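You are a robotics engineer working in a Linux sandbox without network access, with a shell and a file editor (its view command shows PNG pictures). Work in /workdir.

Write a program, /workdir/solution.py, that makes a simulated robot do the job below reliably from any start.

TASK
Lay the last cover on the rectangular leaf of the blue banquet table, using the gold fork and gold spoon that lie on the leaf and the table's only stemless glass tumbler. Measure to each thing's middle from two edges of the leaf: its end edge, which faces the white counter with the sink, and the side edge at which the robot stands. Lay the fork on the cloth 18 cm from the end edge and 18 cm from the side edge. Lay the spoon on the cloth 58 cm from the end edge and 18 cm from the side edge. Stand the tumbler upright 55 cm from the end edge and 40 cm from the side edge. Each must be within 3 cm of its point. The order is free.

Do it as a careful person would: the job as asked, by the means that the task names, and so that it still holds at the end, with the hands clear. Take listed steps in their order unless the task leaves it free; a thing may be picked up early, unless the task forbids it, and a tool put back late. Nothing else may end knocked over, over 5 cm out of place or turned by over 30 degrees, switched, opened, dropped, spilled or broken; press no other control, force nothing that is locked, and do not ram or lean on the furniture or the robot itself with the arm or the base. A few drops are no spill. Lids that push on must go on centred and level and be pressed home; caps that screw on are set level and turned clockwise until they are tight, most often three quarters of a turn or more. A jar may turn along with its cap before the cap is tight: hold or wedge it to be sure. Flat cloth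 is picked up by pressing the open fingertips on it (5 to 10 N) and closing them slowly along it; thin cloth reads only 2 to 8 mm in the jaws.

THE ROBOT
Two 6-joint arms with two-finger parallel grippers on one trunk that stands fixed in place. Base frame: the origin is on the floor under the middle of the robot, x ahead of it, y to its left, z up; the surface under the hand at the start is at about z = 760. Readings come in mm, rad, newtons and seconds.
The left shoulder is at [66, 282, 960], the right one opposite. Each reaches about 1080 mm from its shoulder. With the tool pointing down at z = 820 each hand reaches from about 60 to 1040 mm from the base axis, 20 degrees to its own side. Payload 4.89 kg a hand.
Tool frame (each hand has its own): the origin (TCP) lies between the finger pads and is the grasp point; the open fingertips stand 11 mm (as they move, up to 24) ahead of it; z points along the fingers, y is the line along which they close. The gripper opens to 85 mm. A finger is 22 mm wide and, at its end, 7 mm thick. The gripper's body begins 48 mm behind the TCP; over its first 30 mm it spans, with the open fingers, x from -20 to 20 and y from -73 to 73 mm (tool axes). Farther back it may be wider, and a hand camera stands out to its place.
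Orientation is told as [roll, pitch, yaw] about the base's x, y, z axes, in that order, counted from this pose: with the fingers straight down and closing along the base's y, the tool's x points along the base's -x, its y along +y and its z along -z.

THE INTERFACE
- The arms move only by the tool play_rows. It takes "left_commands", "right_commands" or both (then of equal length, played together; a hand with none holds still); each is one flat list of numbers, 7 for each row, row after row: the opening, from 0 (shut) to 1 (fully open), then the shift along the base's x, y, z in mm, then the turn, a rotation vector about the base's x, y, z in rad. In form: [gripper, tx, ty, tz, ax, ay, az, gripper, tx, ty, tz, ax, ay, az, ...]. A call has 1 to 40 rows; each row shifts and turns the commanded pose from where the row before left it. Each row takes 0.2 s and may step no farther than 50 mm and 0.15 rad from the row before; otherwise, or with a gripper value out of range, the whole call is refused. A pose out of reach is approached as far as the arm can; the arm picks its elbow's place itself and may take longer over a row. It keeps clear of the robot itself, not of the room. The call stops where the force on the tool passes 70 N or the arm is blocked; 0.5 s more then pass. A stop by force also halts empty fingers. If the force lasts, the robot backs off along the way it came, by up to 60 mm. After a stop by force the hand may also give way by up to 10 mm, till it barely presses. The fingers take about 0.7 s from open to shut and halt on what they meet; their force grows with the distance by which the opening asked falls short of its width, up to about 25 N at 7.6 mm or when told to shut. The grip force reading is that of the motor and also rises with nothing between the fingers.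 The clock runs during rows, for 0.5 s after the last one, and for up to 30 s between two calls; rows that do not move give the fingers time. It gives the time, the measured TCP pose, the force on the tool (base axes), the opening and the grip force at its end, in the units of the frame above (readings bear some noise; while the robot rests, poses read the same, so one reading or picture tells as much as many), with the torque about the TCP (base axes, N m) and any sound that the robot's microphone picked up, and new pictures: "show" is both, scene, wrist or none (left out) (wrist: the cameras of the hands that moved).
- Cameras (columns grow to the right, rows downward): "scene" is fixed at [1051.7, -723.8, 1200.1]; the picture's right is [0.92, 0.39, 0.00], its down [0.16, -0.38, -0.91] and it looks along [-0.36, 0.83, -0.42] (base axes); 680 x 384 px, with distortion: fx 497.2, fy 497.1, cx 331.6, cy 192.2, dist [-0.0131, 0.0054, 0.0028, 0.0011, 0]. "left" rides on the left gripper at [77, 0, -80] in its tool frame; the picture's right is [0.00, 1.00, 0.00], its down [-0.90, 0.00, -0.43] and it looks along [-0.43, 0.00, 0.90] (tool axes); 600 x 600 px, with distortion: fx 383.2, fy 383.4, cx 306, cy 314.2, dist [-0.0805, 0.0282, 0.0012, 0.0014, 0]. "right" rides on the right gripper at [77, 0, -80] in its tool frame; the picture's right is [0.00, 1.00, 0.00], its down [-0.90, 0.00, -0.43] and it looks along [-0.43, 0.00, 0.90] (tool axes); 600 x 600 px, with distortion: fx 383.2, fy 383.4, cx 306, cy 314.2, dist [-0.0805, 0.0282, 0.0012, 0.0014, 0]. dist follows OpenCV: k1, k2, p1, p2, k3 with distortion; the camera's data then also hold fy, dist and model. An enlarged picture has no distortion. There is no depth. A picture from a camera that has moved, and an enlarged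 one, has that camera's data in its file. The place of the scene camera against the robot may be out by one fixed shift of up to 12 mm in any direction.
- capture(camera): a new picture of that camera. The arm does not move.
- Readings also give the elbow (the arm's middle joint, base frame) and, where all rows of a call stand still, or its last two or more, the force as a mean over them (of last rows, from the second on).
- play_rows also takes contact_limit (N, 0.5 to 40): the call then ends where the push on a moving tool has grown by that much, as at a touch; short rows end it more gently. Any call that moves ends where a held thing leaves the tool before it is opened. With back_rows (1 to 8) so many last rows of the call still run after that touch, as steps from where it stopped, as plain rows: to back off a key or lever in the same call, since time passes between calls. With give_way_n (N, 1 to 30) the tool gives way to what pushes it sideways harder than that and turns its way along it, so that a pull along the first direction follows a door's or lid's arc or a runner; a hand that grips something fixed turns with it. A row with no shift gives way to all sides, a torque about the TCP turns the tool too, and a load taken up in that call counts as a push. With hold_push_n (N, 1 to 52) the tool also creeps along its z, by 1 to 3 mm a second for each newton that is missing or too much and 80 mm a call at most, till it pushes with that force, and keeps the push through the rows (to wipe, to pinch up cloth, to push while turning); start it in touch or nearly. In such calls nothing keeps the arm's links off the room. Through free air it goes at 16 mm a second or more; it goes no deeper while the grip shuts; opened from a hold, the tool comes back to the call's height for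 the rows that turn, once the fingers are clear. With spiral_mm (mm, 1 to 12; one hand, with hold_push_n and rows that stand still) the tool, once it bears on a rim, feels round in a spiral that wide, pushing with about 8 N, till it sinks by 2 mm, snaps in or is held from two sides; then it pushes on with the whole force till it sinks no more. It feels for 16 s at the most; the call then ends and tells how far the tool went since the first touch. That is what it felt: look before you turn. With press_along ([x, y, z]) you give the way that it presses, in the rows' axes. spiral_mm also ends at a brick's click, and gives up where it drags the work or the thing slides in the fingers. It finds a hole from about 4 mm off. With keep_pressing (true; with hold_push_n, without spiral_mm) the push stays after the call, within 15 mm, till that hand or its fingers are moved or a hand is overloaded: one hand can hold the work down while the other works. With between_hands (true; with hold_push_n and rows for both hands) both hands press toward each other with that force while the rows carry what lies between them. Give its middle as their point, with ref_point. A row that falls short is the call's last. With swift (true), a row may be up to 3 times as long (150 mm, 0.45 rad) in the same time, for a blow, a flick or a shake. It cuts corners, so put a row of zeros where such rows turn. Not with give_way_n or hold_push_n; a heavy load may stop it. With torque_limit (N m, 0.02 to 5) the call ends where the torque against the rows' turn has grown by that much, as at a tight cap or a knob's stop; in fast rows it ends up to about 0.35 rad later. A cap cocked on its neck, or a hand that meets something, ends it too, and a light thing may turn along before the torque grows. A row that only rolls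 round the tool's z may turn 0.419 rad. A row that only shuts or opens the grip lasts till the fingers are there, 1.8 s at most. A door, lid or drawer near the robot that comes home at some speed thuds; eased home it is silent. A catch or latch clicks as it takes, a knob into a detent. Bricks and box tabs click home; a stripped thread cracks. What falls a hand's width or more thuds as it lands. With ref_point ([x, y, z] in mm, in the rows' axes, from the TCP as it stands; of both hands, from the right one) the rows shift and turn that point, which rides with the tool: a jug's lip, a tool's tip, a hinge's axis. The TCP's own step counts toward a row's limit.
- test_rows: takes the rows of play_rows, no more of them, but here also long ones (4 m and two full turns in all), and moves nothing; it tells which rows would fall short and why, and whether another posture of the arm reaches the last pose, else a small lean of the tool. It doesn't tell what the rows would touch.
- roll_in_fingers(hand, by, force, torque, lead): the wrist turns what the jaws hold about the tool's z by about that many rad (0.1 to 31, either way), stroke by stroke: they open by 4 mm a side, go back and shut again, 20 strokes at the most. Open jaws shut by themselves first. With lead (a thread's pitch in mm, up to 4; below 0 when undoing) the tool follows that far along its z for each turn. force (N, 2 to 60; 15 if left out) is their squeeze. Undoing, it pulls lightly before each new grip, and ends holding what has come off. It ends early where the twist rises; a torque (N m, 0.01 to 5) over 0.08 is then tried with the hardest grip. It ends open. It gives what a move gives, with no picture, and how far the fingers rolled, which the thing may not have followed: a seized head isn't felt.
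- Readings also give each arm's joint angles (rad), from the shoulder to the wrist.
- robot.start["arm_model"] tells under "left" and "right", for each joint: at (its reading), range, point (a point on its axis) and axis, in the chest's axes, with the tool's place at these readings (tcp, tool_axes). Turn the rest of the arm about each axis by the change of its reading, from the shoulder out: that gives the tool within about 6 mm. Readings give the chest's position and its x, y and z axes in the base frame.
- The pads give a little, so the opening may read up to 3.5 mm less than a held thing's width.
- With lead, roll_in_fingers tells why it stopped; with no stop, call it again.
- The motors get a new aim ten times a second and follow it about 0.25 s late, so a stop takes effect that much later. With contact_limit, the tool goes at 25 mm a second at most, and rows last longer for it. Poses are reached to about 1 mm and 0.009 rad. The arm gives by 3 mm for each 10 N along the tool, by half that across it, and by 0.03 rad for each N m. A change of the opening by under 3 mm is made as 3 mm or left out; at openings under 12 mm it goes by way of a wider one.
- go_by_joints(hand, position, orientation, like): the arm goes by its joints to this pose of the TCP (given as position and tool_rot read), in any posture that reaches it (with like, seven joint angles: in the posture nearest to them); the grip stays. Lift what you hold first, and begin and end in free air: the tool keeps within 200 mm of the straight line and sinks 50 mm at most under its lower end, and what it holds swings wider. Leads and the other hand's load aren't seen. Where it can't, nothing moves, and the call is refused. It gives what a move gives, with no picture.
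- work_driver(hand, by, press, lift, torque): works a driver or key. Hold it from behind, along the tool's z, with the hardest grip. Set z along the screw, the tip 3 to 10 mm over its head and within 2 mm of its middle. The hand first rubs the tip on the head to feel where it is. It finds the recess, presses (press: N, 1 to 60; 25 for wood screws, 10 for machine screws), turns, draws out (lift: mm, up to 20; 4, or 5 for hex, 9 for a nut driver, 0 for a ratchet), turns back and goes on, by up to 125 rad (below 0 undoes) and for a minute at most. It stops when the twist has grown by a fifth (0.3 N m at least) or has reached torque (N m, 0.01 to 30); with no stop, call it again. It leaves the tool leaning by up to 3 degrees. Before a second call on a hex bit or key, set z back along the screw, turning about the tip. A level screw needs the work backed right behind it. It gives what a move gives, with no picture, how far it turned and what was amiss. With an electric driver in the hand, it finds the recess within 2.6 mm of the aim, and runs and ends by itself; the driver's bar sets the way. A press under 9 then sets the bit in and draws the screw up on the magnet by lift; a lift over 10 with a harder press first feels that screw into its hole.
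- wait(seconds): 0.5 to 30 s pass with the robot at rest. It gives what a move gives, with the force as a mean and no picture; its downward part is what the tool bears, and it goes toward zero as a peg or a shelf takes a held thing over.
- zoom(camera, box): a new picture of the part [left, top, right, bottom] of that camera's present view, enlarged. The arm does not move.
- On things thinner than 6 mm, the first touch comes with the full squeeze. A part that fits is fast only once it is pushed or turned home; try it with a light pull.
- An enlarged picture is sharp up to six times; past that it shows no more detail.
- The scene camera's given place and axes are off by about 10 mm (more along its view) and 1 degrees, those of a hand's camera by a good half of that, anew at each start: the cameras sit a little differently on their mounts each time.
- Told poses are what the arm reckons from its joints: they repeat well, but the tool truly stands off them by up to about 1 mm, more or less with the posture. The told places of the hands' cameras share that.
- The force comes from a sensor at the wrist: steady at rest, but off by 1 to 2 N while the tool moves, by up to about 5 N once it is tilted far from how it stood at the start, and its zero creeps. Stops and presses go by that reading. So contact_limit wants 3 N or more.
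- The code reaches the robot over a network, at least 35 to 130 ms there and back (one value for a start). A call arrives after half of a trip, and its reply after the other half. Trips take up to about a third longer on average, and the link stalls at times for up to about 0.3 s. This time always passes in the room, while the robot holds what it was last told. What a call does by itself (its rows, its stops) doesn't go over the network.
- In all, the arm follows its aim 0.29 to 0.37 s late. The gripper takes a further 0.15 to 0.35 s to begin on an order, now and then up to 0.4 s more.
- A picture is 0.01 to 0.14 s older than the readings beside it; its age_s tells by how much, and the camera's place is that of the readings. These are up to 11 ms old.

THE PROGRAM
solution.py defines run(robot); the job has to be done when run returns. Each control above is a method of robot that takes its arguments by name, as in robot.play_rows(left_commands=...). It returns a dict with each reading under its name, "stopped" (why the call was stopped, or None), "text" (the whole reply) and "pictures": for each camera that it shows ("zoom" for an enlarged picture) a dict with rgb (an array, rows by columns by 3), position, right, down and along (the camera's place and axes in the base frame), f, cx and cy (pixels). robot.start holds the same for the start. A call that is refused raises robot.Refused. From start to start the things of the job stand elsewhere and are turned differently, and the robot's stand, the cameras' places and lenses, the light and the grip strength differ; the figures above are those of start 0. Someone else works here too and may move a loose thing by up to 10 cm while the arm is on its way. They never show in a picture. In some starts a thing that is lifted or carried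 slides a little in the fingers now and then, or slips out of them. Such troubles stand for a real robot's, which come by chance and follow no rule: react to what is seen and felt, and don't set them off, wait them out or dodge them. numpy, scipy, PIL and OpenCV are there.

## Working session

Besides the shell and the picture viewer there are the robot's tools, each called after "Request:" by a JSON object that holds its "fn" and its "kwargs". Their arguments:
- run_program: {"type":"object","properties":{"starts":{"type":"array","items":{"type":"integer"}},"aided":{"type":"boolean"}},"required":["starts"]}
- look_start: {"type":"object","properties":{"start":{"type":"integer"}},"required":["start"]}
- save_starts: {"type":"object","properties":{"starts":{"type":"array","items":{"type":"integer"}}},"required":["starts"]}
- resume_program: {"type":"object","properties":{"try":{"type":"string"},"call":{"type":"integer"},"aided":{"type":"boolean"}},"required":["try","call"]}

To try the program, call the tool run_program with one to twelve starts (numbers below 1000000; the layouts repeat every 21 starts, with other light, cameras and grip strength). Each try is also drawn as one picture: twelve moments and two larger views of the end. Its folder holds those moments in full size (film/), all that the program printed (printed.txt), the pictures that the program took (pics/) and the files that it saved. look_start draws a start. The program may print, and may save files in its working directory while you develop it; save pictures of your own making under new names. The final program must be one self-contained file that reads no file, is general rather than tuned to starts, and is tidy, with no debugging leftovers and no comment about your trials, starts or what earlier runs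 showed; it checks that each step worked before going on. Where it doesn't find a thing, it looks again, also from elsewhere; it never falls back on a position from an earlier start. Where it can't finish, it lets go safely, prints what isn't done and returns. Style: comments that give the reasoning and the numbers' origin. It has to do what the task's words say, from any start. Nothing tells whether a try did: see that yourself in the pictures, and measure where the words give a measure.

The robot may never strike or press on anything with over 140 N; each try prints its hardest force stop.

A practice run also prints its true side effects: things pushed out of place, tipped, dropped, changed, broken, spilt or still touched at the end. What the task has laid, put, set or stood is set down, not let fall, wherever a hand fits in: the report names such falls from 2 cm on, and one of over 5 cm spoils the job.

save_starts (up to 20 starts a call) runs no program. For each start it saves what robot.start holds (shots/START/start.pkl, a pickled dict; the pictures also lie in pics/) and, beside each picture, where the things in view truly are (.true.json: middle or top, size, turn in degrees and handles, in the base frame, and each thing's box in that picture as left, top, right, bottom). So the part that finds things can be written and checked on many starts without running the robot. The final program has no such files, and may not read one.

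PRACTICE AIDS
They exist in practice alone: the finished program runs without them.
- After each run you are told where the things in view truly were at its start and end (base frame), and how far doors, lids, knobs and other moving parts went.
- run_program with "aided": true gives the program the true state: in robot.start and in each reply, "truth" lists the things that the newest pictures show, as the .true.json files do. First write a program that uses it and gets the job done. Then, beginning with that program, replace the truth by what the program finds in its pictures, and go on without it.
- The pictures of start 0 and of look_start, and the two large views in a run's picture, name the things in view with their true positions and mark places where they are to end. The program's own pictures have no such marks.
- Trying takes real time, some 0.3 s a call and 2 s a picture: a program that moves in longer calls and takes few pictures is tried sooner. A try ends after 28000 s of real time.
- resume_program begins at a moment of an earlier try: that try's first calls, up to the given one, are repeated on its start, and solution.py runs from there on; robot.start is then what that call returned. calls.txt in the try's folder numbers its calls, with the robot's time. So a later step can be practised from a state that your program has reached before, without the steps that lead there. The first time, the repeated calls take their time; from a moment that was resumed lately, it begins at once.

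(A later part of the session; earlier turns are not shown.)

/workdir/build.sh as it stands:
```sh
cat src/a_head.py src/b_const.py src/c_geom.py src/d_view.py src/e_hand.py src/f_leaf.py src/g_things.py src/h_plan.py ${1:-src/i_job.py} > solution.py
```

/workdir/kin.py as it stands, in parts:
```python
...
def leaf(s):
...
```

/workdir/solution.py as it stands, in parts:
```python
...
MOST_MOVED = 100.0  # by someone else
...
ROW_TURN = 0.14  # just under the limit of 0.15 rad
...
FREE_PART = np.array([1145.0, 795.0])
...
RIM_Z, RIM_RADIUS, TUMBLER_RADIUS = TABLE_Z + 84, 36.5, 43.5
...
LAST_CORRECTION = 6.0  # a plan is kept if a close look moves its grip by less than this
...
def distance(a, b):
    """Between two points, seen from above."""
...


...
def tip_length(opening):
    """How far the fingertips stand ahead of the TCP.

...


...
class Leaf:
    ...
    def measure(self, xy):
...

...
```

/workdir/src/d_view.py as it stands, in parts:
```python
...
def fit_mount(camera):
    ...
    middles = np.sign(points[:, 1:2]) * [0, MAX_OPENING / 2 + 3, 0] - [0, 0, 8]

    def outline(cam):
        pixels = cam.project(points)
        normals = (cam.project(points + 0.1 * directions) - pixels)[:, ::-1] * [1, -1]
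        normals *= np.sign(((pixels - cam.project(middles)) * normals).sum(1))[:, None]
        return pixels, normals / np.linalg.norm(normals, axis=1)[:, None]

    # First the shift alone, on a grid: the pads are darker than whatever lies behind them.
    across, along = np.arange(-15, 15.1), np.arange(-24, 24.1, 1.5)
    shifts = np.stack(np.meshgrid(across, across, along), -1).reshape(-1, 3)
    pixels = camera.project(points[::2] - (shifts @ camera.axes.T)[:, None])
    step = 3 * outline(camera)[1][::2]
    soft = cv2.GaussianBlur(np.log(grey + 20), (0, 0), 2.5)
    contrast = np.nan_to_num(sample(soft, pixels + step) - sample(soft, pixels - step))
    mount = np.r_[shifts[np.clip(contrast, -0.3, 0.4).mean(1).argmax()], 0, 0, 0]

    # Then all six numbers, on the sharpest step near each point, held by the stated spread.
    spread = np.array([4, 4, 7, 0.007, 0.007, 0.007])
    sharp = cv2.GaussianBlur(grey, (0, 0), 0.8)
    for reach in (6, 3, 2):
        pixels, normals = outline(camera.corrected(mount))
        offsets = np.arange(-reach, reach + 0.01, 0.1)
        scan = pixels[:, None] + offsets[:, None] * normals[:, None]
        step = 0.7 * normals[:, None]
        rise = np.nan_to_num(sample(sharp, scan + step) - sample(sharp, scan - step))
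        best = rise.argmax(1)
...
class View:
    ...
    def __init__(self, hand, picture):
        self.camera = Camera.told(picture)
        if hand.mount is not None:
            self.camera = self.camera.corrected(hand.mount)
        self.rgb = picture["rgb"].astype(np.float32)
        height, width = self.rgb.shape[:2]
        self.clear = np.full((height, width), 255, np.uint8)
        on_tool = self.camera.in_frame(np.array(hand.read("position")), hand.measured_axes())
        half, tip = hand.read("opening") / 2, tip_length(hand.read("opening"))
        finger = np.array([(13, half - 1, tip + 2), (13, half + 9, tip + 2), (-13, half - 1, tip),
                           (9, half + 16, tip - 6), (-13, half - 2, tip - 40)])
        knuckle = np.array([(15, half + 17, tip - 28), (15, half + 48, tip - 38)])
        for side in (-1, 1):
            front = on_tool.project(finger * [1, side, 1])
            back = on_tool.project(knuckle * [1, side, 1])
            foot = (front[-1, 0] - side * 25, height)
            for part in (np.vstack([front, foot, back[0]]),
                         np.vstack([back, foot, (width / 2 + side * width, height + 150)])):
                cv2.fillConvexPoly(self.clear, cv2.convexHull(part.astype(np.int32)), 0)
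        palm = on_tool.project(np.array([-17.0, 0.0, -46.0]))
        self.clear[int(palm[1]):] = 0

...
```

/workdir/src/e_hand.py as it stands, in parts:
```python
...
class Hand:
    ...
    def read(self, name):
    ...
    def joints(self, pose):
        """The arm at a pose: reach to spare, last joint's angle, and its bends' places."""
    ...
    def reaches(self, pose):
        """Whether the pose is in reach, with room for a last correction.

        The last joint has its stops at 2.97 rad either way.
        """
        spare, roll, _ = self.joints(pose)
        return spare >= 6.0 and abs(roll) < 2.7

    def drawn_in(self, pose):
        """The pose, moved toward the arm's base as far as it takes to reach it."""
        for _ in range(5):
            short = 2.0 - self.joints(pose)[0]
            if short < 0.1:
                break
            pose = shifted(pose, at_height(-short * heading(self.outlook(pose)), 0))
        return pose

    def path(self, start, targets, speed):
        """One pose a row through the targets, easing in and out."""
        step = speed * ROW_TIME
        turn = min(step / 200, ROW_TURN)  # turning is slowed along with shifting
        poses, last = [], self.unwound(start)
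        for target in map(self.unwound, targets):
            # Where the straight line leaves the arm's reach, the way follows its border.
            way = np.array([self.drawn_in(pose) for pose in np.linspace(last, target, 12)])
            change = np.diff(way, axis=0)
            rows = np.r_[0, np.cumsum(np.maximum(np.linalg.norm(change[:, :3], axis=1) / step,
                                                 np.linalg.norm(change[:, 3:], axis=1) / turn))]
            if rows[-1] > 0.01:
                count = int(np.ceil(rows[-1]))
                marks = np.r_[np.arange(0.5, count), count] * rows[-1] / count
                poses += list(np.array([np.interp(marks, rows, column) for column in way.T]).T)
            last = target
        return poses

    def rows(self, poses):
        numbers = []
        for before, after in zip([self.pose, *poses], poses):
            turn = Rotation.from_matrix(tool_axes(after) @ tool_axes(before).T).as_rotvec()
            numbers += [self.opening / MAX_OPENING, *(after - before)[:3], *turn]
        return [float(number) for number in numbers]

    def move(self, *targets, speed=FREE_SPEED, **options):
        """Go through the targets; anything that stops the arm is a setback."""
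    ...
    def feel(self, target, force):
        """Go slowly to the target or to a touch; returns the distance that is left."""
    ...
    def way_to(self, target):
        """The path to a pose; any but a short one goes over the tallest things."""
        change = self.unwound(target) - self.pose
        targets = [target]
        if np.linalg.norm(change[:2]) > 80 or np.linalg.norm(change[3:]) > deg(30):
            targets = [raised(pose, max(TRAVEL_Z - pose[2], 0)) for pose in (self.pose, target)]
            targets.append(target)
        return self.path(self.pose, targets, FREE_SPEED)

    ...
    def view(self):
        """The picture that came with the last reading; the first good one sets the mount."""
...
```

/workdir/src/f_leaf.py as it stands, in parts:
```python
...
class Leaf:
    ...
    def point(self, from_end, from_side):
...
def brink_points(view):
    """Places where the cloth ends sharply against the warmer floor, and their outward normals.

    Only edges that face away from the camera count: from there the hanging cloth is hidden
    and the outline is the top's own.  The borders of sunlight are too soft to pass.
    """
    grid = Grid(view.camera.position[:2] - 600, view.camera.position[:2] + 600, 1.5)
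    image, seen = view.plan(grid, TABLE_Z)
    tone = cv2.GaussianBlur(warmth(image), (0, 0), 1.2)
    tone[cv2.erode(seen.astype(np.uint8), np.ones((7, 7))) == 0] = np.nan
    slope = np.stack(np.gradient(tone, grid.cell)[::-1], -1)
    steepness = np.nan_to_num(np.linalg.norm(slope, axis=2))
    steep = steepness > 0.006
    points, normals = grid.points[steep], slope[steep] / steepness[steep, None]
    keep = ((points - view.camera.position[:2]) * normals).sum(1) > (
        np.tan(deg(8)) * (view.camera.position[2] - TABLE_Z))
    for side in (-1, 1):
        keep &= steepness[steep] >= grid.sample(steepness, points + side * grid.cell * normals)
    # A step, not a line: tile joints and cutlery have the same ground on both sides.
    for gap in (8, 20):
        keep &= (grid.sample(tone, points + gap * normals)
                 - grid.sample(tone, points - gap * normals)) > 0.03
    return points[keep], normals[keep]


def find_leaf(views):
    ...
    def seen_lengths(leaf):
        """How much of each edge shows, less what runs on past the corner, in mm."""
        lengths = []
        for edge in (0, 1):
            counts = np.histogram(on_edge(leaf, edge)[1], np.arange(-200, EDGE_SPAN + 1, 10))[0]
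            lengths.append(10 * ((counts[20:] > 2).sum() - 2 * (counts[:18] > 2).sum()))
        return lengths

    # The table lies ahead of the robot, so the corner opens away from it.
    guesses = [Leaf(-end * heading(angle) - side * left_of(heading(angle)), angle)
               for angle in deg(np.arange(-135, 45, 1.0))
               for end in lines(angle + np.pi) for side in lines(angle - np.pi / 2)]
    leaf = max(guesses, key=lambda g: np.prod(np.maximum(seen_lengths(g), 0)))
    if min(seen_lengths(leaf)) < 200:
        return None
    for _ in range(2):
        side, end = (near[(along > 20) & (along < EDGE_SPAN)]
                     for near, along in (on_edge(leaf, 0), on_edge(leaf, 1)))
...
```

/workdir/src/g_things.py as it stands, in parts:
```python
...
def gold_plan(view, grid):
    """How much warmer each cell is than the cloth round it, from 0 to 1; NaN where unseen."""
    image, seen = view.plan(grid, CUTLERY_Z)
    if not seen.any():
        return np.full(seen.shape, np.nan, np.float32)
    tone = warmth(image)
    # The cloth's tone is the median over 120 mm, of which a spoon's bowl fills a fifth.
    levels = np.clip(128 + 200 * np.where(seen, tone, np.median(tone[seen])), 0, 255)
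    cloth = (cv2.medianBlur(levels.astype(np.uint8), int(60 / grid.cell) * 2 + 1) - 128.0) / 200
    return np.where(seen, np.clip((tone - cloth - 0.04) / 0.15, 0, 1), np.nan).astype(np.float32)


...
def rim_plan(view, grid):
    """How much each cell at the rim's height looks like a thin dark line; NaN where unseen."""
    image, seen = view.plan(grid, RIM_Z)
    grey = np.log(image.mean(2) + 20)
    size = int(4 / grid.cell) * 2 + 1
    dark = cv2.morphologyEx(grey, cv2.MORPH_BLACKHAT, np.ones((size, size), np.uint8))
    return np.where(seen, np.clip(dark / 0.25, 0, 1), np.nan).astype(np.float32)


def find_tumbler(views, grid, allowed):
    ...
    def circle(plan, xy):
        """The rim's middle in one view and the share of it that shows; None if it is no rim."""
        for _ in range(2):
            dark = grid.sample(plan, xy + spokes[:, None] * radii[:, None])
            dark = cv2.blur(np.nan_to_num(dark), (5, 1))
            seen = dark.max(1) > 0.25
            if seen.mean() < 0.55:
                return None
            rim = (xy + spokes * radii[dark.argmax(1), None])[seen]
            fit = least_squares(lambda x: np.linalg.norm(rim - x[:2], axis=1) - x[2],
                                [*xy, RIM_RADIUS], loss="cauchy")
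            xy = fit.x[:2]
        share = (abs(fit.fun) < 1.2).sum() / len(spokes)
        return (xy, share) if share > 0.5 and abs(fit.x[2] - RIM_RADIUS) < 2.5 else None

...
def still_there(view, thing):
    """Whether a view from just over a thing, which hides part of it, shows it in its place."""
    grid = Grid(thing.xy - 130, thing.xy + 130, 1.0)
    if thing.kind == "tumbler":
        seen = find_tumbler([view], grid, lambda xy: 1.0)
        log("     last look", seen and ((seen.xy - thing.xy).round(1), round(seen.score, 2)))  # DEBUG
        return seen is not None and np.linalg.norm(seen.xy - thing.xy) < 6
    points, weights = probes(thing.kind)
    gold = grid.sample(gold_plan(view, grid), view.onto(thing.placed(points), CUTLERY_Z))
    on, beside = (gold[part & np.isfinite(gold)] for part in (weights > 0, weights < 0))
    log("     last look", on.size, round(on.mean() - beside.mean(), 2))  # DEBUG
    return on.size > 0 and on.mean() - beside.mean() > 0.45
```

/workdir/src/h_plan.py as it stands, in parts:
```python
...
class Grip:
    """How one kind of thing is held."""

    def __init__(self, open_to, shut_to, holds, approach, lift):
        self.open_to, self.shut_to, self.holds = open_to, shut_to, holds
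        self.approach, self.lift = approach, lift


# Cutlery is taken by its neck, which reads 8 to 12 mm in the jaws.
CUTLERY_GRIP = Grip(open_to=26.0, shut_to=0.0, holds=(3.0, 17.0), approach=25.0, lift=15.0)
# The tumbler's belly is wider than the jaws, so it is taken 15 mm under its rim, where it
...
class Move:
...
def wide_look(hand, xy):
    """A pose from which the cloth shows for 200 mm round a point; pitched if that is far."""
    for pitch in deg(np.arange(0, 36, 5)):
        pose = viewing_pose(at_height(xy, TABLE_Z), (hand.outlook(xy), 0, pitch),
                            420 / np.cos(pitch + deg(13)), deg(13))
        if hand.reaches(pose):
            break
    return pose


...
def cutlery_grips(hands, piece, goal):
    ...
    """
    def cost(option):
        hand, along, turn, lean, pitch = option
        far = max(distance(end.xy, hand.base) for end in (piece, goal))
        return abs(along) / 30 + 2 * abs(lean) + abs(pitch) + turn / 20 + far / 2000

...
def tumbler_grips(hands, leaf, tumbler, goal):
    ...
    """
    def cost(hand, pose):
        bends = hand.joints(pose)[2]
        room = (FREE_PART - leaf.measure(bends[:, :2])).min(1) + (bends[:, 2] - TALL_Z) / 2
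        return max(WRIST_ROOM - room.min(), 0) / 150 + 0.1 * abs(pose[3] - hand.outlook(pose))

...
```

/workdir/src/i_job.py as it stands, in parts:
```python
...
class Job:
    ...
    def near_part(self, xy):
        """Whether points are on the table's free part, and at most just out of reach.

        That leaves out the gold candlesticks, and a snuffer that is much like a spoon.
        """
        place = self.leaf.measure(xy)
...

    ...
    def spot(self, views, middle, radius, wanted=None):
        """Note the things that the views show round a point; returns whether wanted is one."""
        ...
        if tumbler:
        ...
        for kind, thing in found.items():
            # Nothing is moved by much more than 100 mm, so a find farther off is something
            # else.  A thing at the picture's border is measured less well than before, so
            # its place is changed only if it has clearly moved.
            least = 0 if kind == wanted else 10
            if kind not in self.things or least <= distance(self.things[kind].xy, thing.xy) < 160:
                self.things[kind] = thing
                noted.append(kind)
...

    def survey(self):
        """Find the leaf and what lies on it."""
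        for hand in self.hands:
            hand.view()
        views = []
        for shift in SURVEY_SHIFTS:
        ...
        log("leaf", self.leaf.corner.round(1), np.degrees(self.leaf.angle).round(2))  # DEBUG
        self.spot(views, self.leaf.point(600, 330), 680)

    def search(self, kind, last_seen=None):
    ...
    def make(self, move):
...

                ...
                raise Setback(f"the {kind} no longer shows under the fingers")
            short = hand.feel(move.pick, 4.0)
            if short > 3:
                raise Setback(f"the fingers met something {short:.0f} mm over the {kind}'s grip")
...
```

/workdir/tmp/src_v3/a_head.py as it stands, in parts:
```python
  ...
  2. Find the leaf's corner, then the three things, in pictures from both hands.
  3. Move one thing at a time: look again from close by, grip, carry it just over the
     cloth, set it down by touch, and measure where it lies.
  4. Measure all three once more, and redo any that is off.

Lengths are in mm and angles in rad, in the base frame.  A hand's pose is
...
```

```bash
cd /workdir && python3 - <<'EOF'
def sub(path, old, new):
    s=open(path).read()
    assert s.count(old)==1,(path,old,s.count(old))
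    open(path,'w').write(s.replace(old,new))

sub('src/a_head.py','''  3. Move one thing at a time: look again from close by, grip, carry it just over the
     cloth, set it down by touch, and measure where it lies.
''','''  3. Move one thing at a time: look again from close by, grip, carry it just over the
     cloth, set it down, and measure where it lies.  A piece that is too far to grip is
     first drawn nearer with the fingertips.
''')

D='src/d_view.py'
sub(D,'''    # First the shift alone, on a grid: the pads are darker than whatever lies behind them.
''','''    # First the shift alone, on a grid of some three times the stated spread: the pads are
    # darker than whatever lies behind them.
''')
sub(D,'''    # Then all six numbers, on the sharpest step near each point, held by the stated spread.
''','''    # Then all six numbers, on the sharpest step within so many pixels of each point, held by
    # the stated spread.  A step under 6 grey levels is grain; a good one is right to 0.5 pixels.
''')
sub(D,'''        half, tip = hand.read("opening") / 2, tip_length(hand.read("opening"))
        finger =''','''        # The outlines of a finger and its links in the tool frame, with 2 mm to spare.
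        half, tip = hand.read("opening") / 2, tip_length(hand.read("opening"))
        finger =''')

E='src/e_hand.py'
sub(E,'''        """Whether the pose is in reach, with room for a last correction.

        The last joint has its stops at 2.97 rad either way.
        """
        spare, roll, _ = self.joints(pose)
        return spare >= 6.0 and abs(roll) < 2.7
''','''        """Whether the pose is in reach, with room for a last correction.

        The last joint has its stops at 2.97 rad either way.
        """
        spare, roll, _ = self.joints(pose)
        return spare >= LAST_CORRECTION and abs(roll) < 2.7
''')
sub(E,'''        """The pose, moved toward the arm's base as far as it takes to reach it."""
''','''        """The pose, moved toward the arm's base until it is 2 mm within reach."""
''')
sub(E,'''        turn = min(step / 200, ROW_TURN)  # turning is slowed along with shifting
''','''        turn = min(step / 200, ROW_TURN)  # a piece's ends then swing at half that speed
''')
sub(E,'''    def rows(self, poses):
''','''    def rows(self, poses):
        """The commands that lead from the present pose through these."""
''')
sub(E,'''        """The path to a pose; any but a short one goes over the tallest things."""
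''','''        """The path to a pose; one that leaves the hand's own room goes over the tallest things."""
''')

F='src/f_leaf.py'
sub(F,'''    steep = steepness > 0.006
''','''    steep = steepness > 0.006  # the least step that counts, 0.03, blurred over 5 mm
''')
sub(F,'''    # The table lies ahead of the robot, so the corner opens away from it.
''','''    # The table lies ahead of the robot, so the corner opens away from it.  200 mm of each edge
    # give the direction well enough for points that are 600 mm from the corner.
''')

G='src/g_things.py'
sub(G,'''    # The cloth's tone is the median over 120 mm, of which a spoon's bowl fills a fifth.
''','''    # The cloth's tone is the median over 120 mm, of which a spoon's bowl fills a fifth.
    # Creases and grain stay within 0.04 of that, and gold lies some 0.2 or more over it.
''')
sub(G,'''    """How much each cell at the rim's height looks like a thin dark line; NaN where unseen."""
''','''    """How much each cell at the rim's height looks like a thin dark line; NaN where unseen.

    The rim is under 4 mm wide, and darker than what lies behind it by a quarter or more.
    """
''')
sub(G,'''        """The rim's middle in one view and the share of it that shows; None if it is no rim."""
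''','''        """The rim's middle in one view and the share of it that shows; None if under half."""
''')
sub(G,'''    """Whether a view from just over a thing, which hides part of it, shows it in its place."""
''','''    """Whether a view from just over a thing, which hides part of it, shows it in its place.

    Bare cloth gives no contrast and a piece in its place nearly 1, so the limit lies midway.
    """
''')

H='src/h_plan.py'
sub(H,'''    """How one kind of thing is held."""
''','''    """How one kind of thing is held.

    holds is the range of openings that show it in the jaws, approach the height from which the
    fingers feel their way down, and lift the height at which it is carried: over the cloth's
    creases, and under the 20 mm from which a slip would be a fall.
    """
''')
sub(H,'''# Cutlery is taken by its neck, which reads 8 to 12 mm in the jaws.
''','''# Cutlery is taken by its neck, which is at its middle and reads 8 to 12 mm in the jaws.  An
# opening of 26 mm leaves 7 mm a side for errors, and still fits in beside another piece.
''')
sub(H,'''    def cost(option):
        hand, along''','''    def cost(option):
        """Tilt in rad, a lean counting double; a half turn and a long reach only break ties."""
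        hand, along''')
sub(H,'''    def cost(hand, pose):
        bends =''','''    def cost(hand, pose):
        """150 mm of missing room weigh like one rad of pitch; height is half as good as room."""
        bends =''')
sub(H,'''    """A pose from which the cloth shows for 200 mm round a point; pitched if that is far."""
''','''    """A pose from which the cloth shows for 200 mm round a point; pitched if that is far.

    That takes a height of 420 mm, with the point in the middle of what the fingers leave free.
    """
''')

I='src/i_job.py'
sub(I,'''        That leaves out the gold candlesticks, and a snuffer that is much like a spoon.
        """''','''        That leaves out the gold candlesticks, and a snuffer beside the mill that is much like
        a spoon.  The fingertips reach 1100 mm, and a piece's nearer end may still lie there.
        """''')
sub(I,'''            # Nothing is moved by much more than 100 mm, so a find farther off is something
            # else.  A thing at the picture's border is measured less well than before, so
            # its place is changed only if it has clearly moved.
            least = 0 if kind == wanted else 10
            if kind not in self.things or least <= distance(self.things[kind].xy, thing.xy) < 160:
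''','''            # A find much farther off than a thing is ever moved is something else.  Other things
            # than the wanted one lie at the picture's border, where errors reach 10 mm, so
            # their places are changed only if they have clearly moved.
            least, most = 0 if kind == wanted else 10, 1.6 * MOST_MOVED
            if kind not in self.things or least <= distance(self.things[kind].xy, thing.xy) < most:
''')
sub(I,'''        self.spot(views, self.leaf.point(600, 330), 680)
''','''        self.spot(views, self.leaf.point(600, 330), 680)  # the whole of the free part
''')
sub(I,'''            short = hand.feel(move.pick, 4.0)
''','''            # 4 N is just over the wrist's noise, and too little to harm the tumbler's rim.
            short = hand.feel(move.pick, 4.0)
''')
sub(I,'''        for hand in self.hands:
            hand.view()
''','''        for hand in self.hands:
            hand.view()  # sets the mount
''')
EOF
cat > final.sh <<'EOF'
sh build.sh && grep -v '# DEBUG$' solution.py > tmp/final.py && cp tmp/final.py solution.py
EOF
sh final.sh; awk 'length>100 {print FNR": "length}' solution.py; grep -n "log(\|DEBUG\|open(" solution.py; wc -l solution.py; python3 - <<'EOF'
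import ast,re
src=open('/workdir/solution.py').read();t=ast.parse(src)
names=[n.name for n in ast.walk(t) if isinstance(n,(ast.FunctionDef,ast.ClassDef))]+[x.id for n in t.body if isinstance(n,ast.Assign) for y in n.targets for x in ast.walk(y) if isinstance(x,ast.Name)]
print([n for n in names if len(re.findall(r'\b'+n+r'\b',src))<2])
EOF
sed -n '/^# The job$/,$p' solution.py
```

```text
243:    soft = cv2.GaussianBlur(np.log(grey + 20), (0, 0), 2.5)
738:    grey = np.log(image.mean(2) + 20)
1306 solution.py
[]
# The job
# ======================================================================================

def carry(move):
    """Grip the thing, carry it just over the cloth and set it down.

    It never goes higher than it must, so a slip from the fingers does no harm.
    """
    hand, grip, kind = move.hand, move.grip, move.thing.kind

    def check_hold(when):
        if not grip.holds[0] < hand.read("opening") < grip.holds[1]:
            raise Setback(f"the jaws read {hand.read('opening'):.1f} mm {when} the {kind}")

    hand.grip(grip.shut_to)
    try:
        check_hold("on closing round")
        hand.move(raised(move.pick, grip.lift), speed=FEEL_SPEED)
        check_hold("after lifting")
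        hand.move(*[raised(pose, grip.lift) for pose in move.route], speed=CARRY_SPEED)
        check_hold("after carrying")
    finally:
        # Whatever is still held goes down to the height it came from before the jaws open,
        # or to a touch if it has slid.  3 N is the least that the wrist tells from noise.
        if hand.read("opening") > grip.holds[0] and hand.pose[2] > move.pick[2] + 1:
            hand.feel(np.r_[hand.pose[:2], move.pick[2], hand.pose[3:]], 3.0)
        hand.grip(grip.open_to)


def drag(move):
    """Draw the piece along with the fingertips, and ease off it."""
    hand, end = move.hand, move.route[-1]
    # A piece slides at well under 1 N, so 8 N means that something else is in the way.
    short = hand.feel(end, 8.0)
    hand.move(hand.pose + 0.2 * (move.pick - end), speed=CARRY_SPEED)
    if short > 10:
        raise Setback(f"the {move.thing.kind} met something while it was drawn nearer")


class Job:
    def __init__(self, robot):
        self.hands = [Hand(robot, "left"), Hand(robot, "right")]
        self.leaf = None
        self.things = {}  # by kind, as last seen

    # ---- Looking ----

    def look_with(self, hand, pose):
        """The view from a pose; the other hand gets out of the way first."""
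        for other in self.hands:
            if other is not hand:
                other.rest()
        return look_from({hand: pose})

    def look_at(self, xy):
        hand = min(self.hands, key=lambda hand: distance(xy, hand.base))
        return self.look_with(hand, wide_look(hand, xy))

    def near_part(self, xy):
        """Whether points are on the table's free part, and at most just out of reach.

        That leaves out the gold candlesticks, and a snuffer beside the mill that is much like
        a spoon.  The fingertips reach 1100 mm, and a piece's nearer end may still lie there.
        """
        place = self.leaf.measure(xy)
        nearest = np.minimum(*(np.linalg.norm(xy - hand.base[:2], axis=-1) for hand in self.hands))
        return ((place > -MOST_MOVED) & (place < FREE_PART - (0, 55))).all(-1) & (nearest < 1170)

    def on_leaf(self, xy):
        """The same, and no farther off the leaf than a thing is moved: not on the gold plate."""
        return self.near_part(xy) & (self.leaf.measure(xy)[..., 0] < LEAF_LENGTH + MOST_MOVED)

    def spot(self, views, middle, radius, wanted=None):
        """Note the things that the views show round a point; returns whether wanted is one."""
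        grid = Grid(middle - radius, middle + radius, 1.5)
        found = find_cutlery(views, grid, self.on_leaf)
        tumbler = find_tumbler(views, grid, self.near_part)
        if tumbler:
            found["tumbler"] = tumbler
        noted = []
        for kind, thing in found.items():
            # A find much farther off than a thing is ever moved is something else.  Other things
            # than the wanted one lie at the picture's border, where errors reach 10 mm, so
            # their places are changed only if they have clearly moved.
            least, most = 0 if kind == wanted else 10, 1.6 * MOST_MOVED
            if kind not in self.things or least <= distance(self.things[kind].xy, thing.xy) < most:
                self.things[kind] = thing
                noted.append(kind)
        return wanted in noted

    def survey(self):
        """Find the leaf and what lies on it."""
        for hand in self.hands:
            hand.view()  # sets the mount
        views = []
        for shift in SURVEY_SHIFTS:
            for stations in SURVEY:
                views += look_from({hand: shifted(np.array([x, y, z, 0, 0, deg(pitch)]), shift)
                                    for hand, (x, y, z, pitch) in zip(self.hands, stations)})
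            self.leaf = find_leaf(views)
            if self.leaf:
                break
        else:
            raise Setback("the leaf's corner was not found")
        # Now that it is known roughly, look at each edge from over the cloth beside it.
        for point in ((150, 250), (430, 130)):
            views += self.look_at(self.leaf.point(*point))
        self.leaf = find_leaf(views) or self.leaf
        self.spot(views, self.leaf.point(600, 330), 680)  # the whole of the free part

    def search(self, kind, last_seen=None):
        """Look for a thing where it was last, then all over the leaf."""
        self.things.pop(kind, None)
        places = [self.leaf.point(*point) for point in SEARCH]
        if last_seen is not None:
            places = [last_seen] + sorted(places, key=lambda xy: distance(xy, last_seen))
        if not any(self.spot(self.look_at(xy), xy, 400, kind) for xy in places):
            print(f"The {kind} is nowhere to be seen.")

    def inspect(self):
        """Measure each thing once more from above."""
        for kind in list(self.things):
            self.search(kind, self.things[kind].xy)

    def look_closely(self, hand, thing, pose):
        """Measure a thing from just over a grip's pose; returns whether it showed there."""
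        if self.spot(self.look_with(hand, close_look(thing, pose)), thing.xy, 260, thing.kind):
            return True
        self.search(thing.kind, thing.xy)
        return False

    # ---- Deciding ----

    def goal(self, kind):
        """As in any cover, the cutlery lies square to the side edge, its handles toward it."""
        return Thing(kind, self.leaf.point(*GOALS[kind]), self.leaf.angle + np.pi / 2)

    def miss(self, kind):
        return distance(self.things[kind].xy, self.goal(kind).xy)

    def is_laid(self, kind):
        if kind not in self.things:
            return False
        askew = abs(np.sin(self.things[kind].angle - self.goal(kind).angle)) > np.sin(ACCEPTED_TURN)
        return self.miss(kind) < ACCEPTED_MISS and (kind == "tumbler" or not askew)

    def pending(self):
        return [kind for kind in GOALS if not self.is_laid(kind)]

    def one_hand_takes(self, thing, place):
        """Whether one hand can both grip a thing and set it down; the tumbler takes any pitch."""
        return thing.kind == "tumbler" or any(cutlery_grips(self.hands, thing, place))

    def moves_aside(self, thing, others):
        """Moves to spots that are in nothing's way, the nearest first."""
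        if not self.one_hand_takes(thing, thing):
            return
        taken = others + [self.goal(other.kind) for other in others]
        for xy in sorted(self.leaf.spots(), key=lambda xy: distance(xy, thing.xy)):
            aside = Thing(thing.kind, xy, thing.angle)
            if (all(aside.gap(other) > 1.5 * FINGER_ROOM for other in taken)
                    and self.one_hand_takes(aside, self.goal(thing.kind))):
                move = plan_carry(self.hands, self.leaf, thing, aside, others)
                if move:
                    yield move

    def move_for(self, thing, others):
        """A move that takes a thing to its point, or to where one hand can do that; or None."""
        goal = self.goal(thing.kind)
        if self.one_hand_takes(thing, goal):
            return plan_carry(self.hands, self.leaf, thing, goal, others)
        return next(self.moves_aside(thing, others), None) or plan_drag(self.hands, thing, others)

    def besides(self, *things):
        return [other for other in self.things.values() if other not in things]

    def next_move(self):
        """The move to make now, or None.

        The tumbler comes last, so that no hand has to work beside it once it stands.
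        """
        todo = [self.things[kind] for kind in self.pending() if kind in self.things]
        for thing in todo:
            move = self.move_for(thing, self.besides(thing))
            if move:
                return move
        # All are blocked, so one thing is put aside to where it lets another go.
        for thing in todo:
            for blocker in self.besides(thing):
                rest = self.besides(thing, blocker)
                if self.move_for(thing, rest):
                    for move in self.moves_aside(blocker, self.besides(blocker)):
                        if self.move_for(thing, [move.thing_at(move.route[-1]), *rest]):
                            return move
        return None

    # ---- Doing ----

    def make(self, move):
        """Make a move, unless a close look shows that it has to be planned afresh."""
        hand, kind, grip = move.hand, move.thing.kind, move.grip
        if not self.look_closely(hand, move.thing, move.pick):
            return
        seen = self.things[kind]
        shift, turn = seen.xy - move.thing.xy, wrap(seen.angle - move.thing.angle)
        move = Move(hand, seen, grip, move.pick + [*shift, 0, turn, 0, 0], move.route)
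        as_planned = np.hypot(*shift) < LAST_CORRECTION and abs(turn) < deg(5)
        if not (as_planned and move.is_clear(self.besides(seen))):
            return

        hand.opening = grip.open_to
        hand.move(last_look(grip, move.pick), speed=FREE_SPEED / 2, settle=1, show="wrist")
        try:
            if not still_there(hand.view(), seen):
                raise Setback(f"the {kind} no longer shows under the fingers")
            # 4 N is just over the wrist's noise, and too little to harm the tumbler's rim.
            short = hand.feel(move.pick, 4.0)
            if short > 3:
                raise Setback(f"the fingers met something {short:.0f} mm over the {kind}'s grip")
            if grip in (RAKE, HOOK):
                drag(move)
            else:
                carry(move)
        except Setback as setback:
            print(f"Trying again: {setback}.")
        # Straight up off the thing, then see where it has come to lie.
        end = hand.pose
        self.things.pop(kind)
        hand.move(raised(end, grip.approach + 10), speed=CARRY_SPEED)
        self.look_closely(hand, move.thing_at(end), end)

    def step(self):
        """Do the next thing; returns True once a fresh look shows the whole cover laid."""
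        if self.leaf is None:
            self.survey()
        for kind in GOALS:
            if kind not in self.things:
                self.search(kind)
        move = self.next_move()
        if move:
            self.make(move)
            return False
        # With nothing left to do, or nothing that can be done, check what that rests on.
        stuck = self.pending()
        self.inspect()
        if stuck and self.pending():
            raise Setback(f"there is no safe move for the {' or the '.join(stuck)}")
        return not self.pending()

    def report(self):
        for kind in GOALS:
            if kind not in self.things:
                print(f"Not done: the {kind} was not found.")
            elif self.miss(kind) > TOLERANCE:
                print(f"Not done: the {kind} is {self.miss(kind):.0f} mm from its point.")


def run(robot):
    job = Job(robot)
    setbacks = 0
    for _ in range(MAX_STEPS):
        try:
            if job.step():
                break
        except (Setback, robot.Refused) as setback:
            print(f"Setback: {setback}.")
            setbacks += 1
            if setbacks == MAX_SETBACKS:
                break
    # No step ends with a thing in the jaws, so the hands can go straight up and away.
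    for hand in job.hands:
        try:
            hand.rest()
        except (Setback, robot.Refused) as setback:
            print(f"Not done: the {hand.side} hand is not at rest: {setback}.")
    job.report()
```

```bash
cd /workdir && python3 - <<'EOF'
def sub(path, old, new):
    s=open(path).read()
    assert s.count(old)==1,(path,old,s.count(old))
    open(path,'w').write(s.replace(old,new))
sub('src/i_job.py','''        """Whether points are on the table's free part, and at most just out of reach.

        That leaves out the gold candlesticks, and a snuffer beside the mill that is much like
        a spoon.  The fingertips reach 1100 mm, and a piece's nearer end may still lie there.
        """
        place = self.leaf.measure(xy)
        nearest = np.minimum(*(np.linalg.norm(xy - hand.base[:2], axis=-1) for hand in self.hands))
        return ((place > -MOST_MOVED) & (place < FREE_PART - (0, 55))).all(-1) & (nearest < 1170)
''','''        """Whether points are on the near part of the table, and at most just out of reach.

        That leaves out the gold candlesticks, and a snuffer beside the mill that is much like
        a spoon.  Fingertips reach 1070 mm on the cloth, and a piece's middle is 100 mm from
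        its end.
        """
        place = self.leaf.measure(xy)
        nearest = np.minimum(*(np.linalg.norm(xy - hand.base[:2], axis=-1) for hand in self.hands))
        return ((place.min(-1) > -MOST_MOVED) & (place[..., 1] < FREE_PART[1] - TUMBLER_RADIUS)
                & (nearest < 1170))
''')
EOF
sh final.sh; awk 'length>100 {print FNR": "length}' solution.py; python3 -c "import solution"; md5sum solution.py
```

```text
3a1dc4f9fe989b46c27c03580aa53ead  solution.py
```

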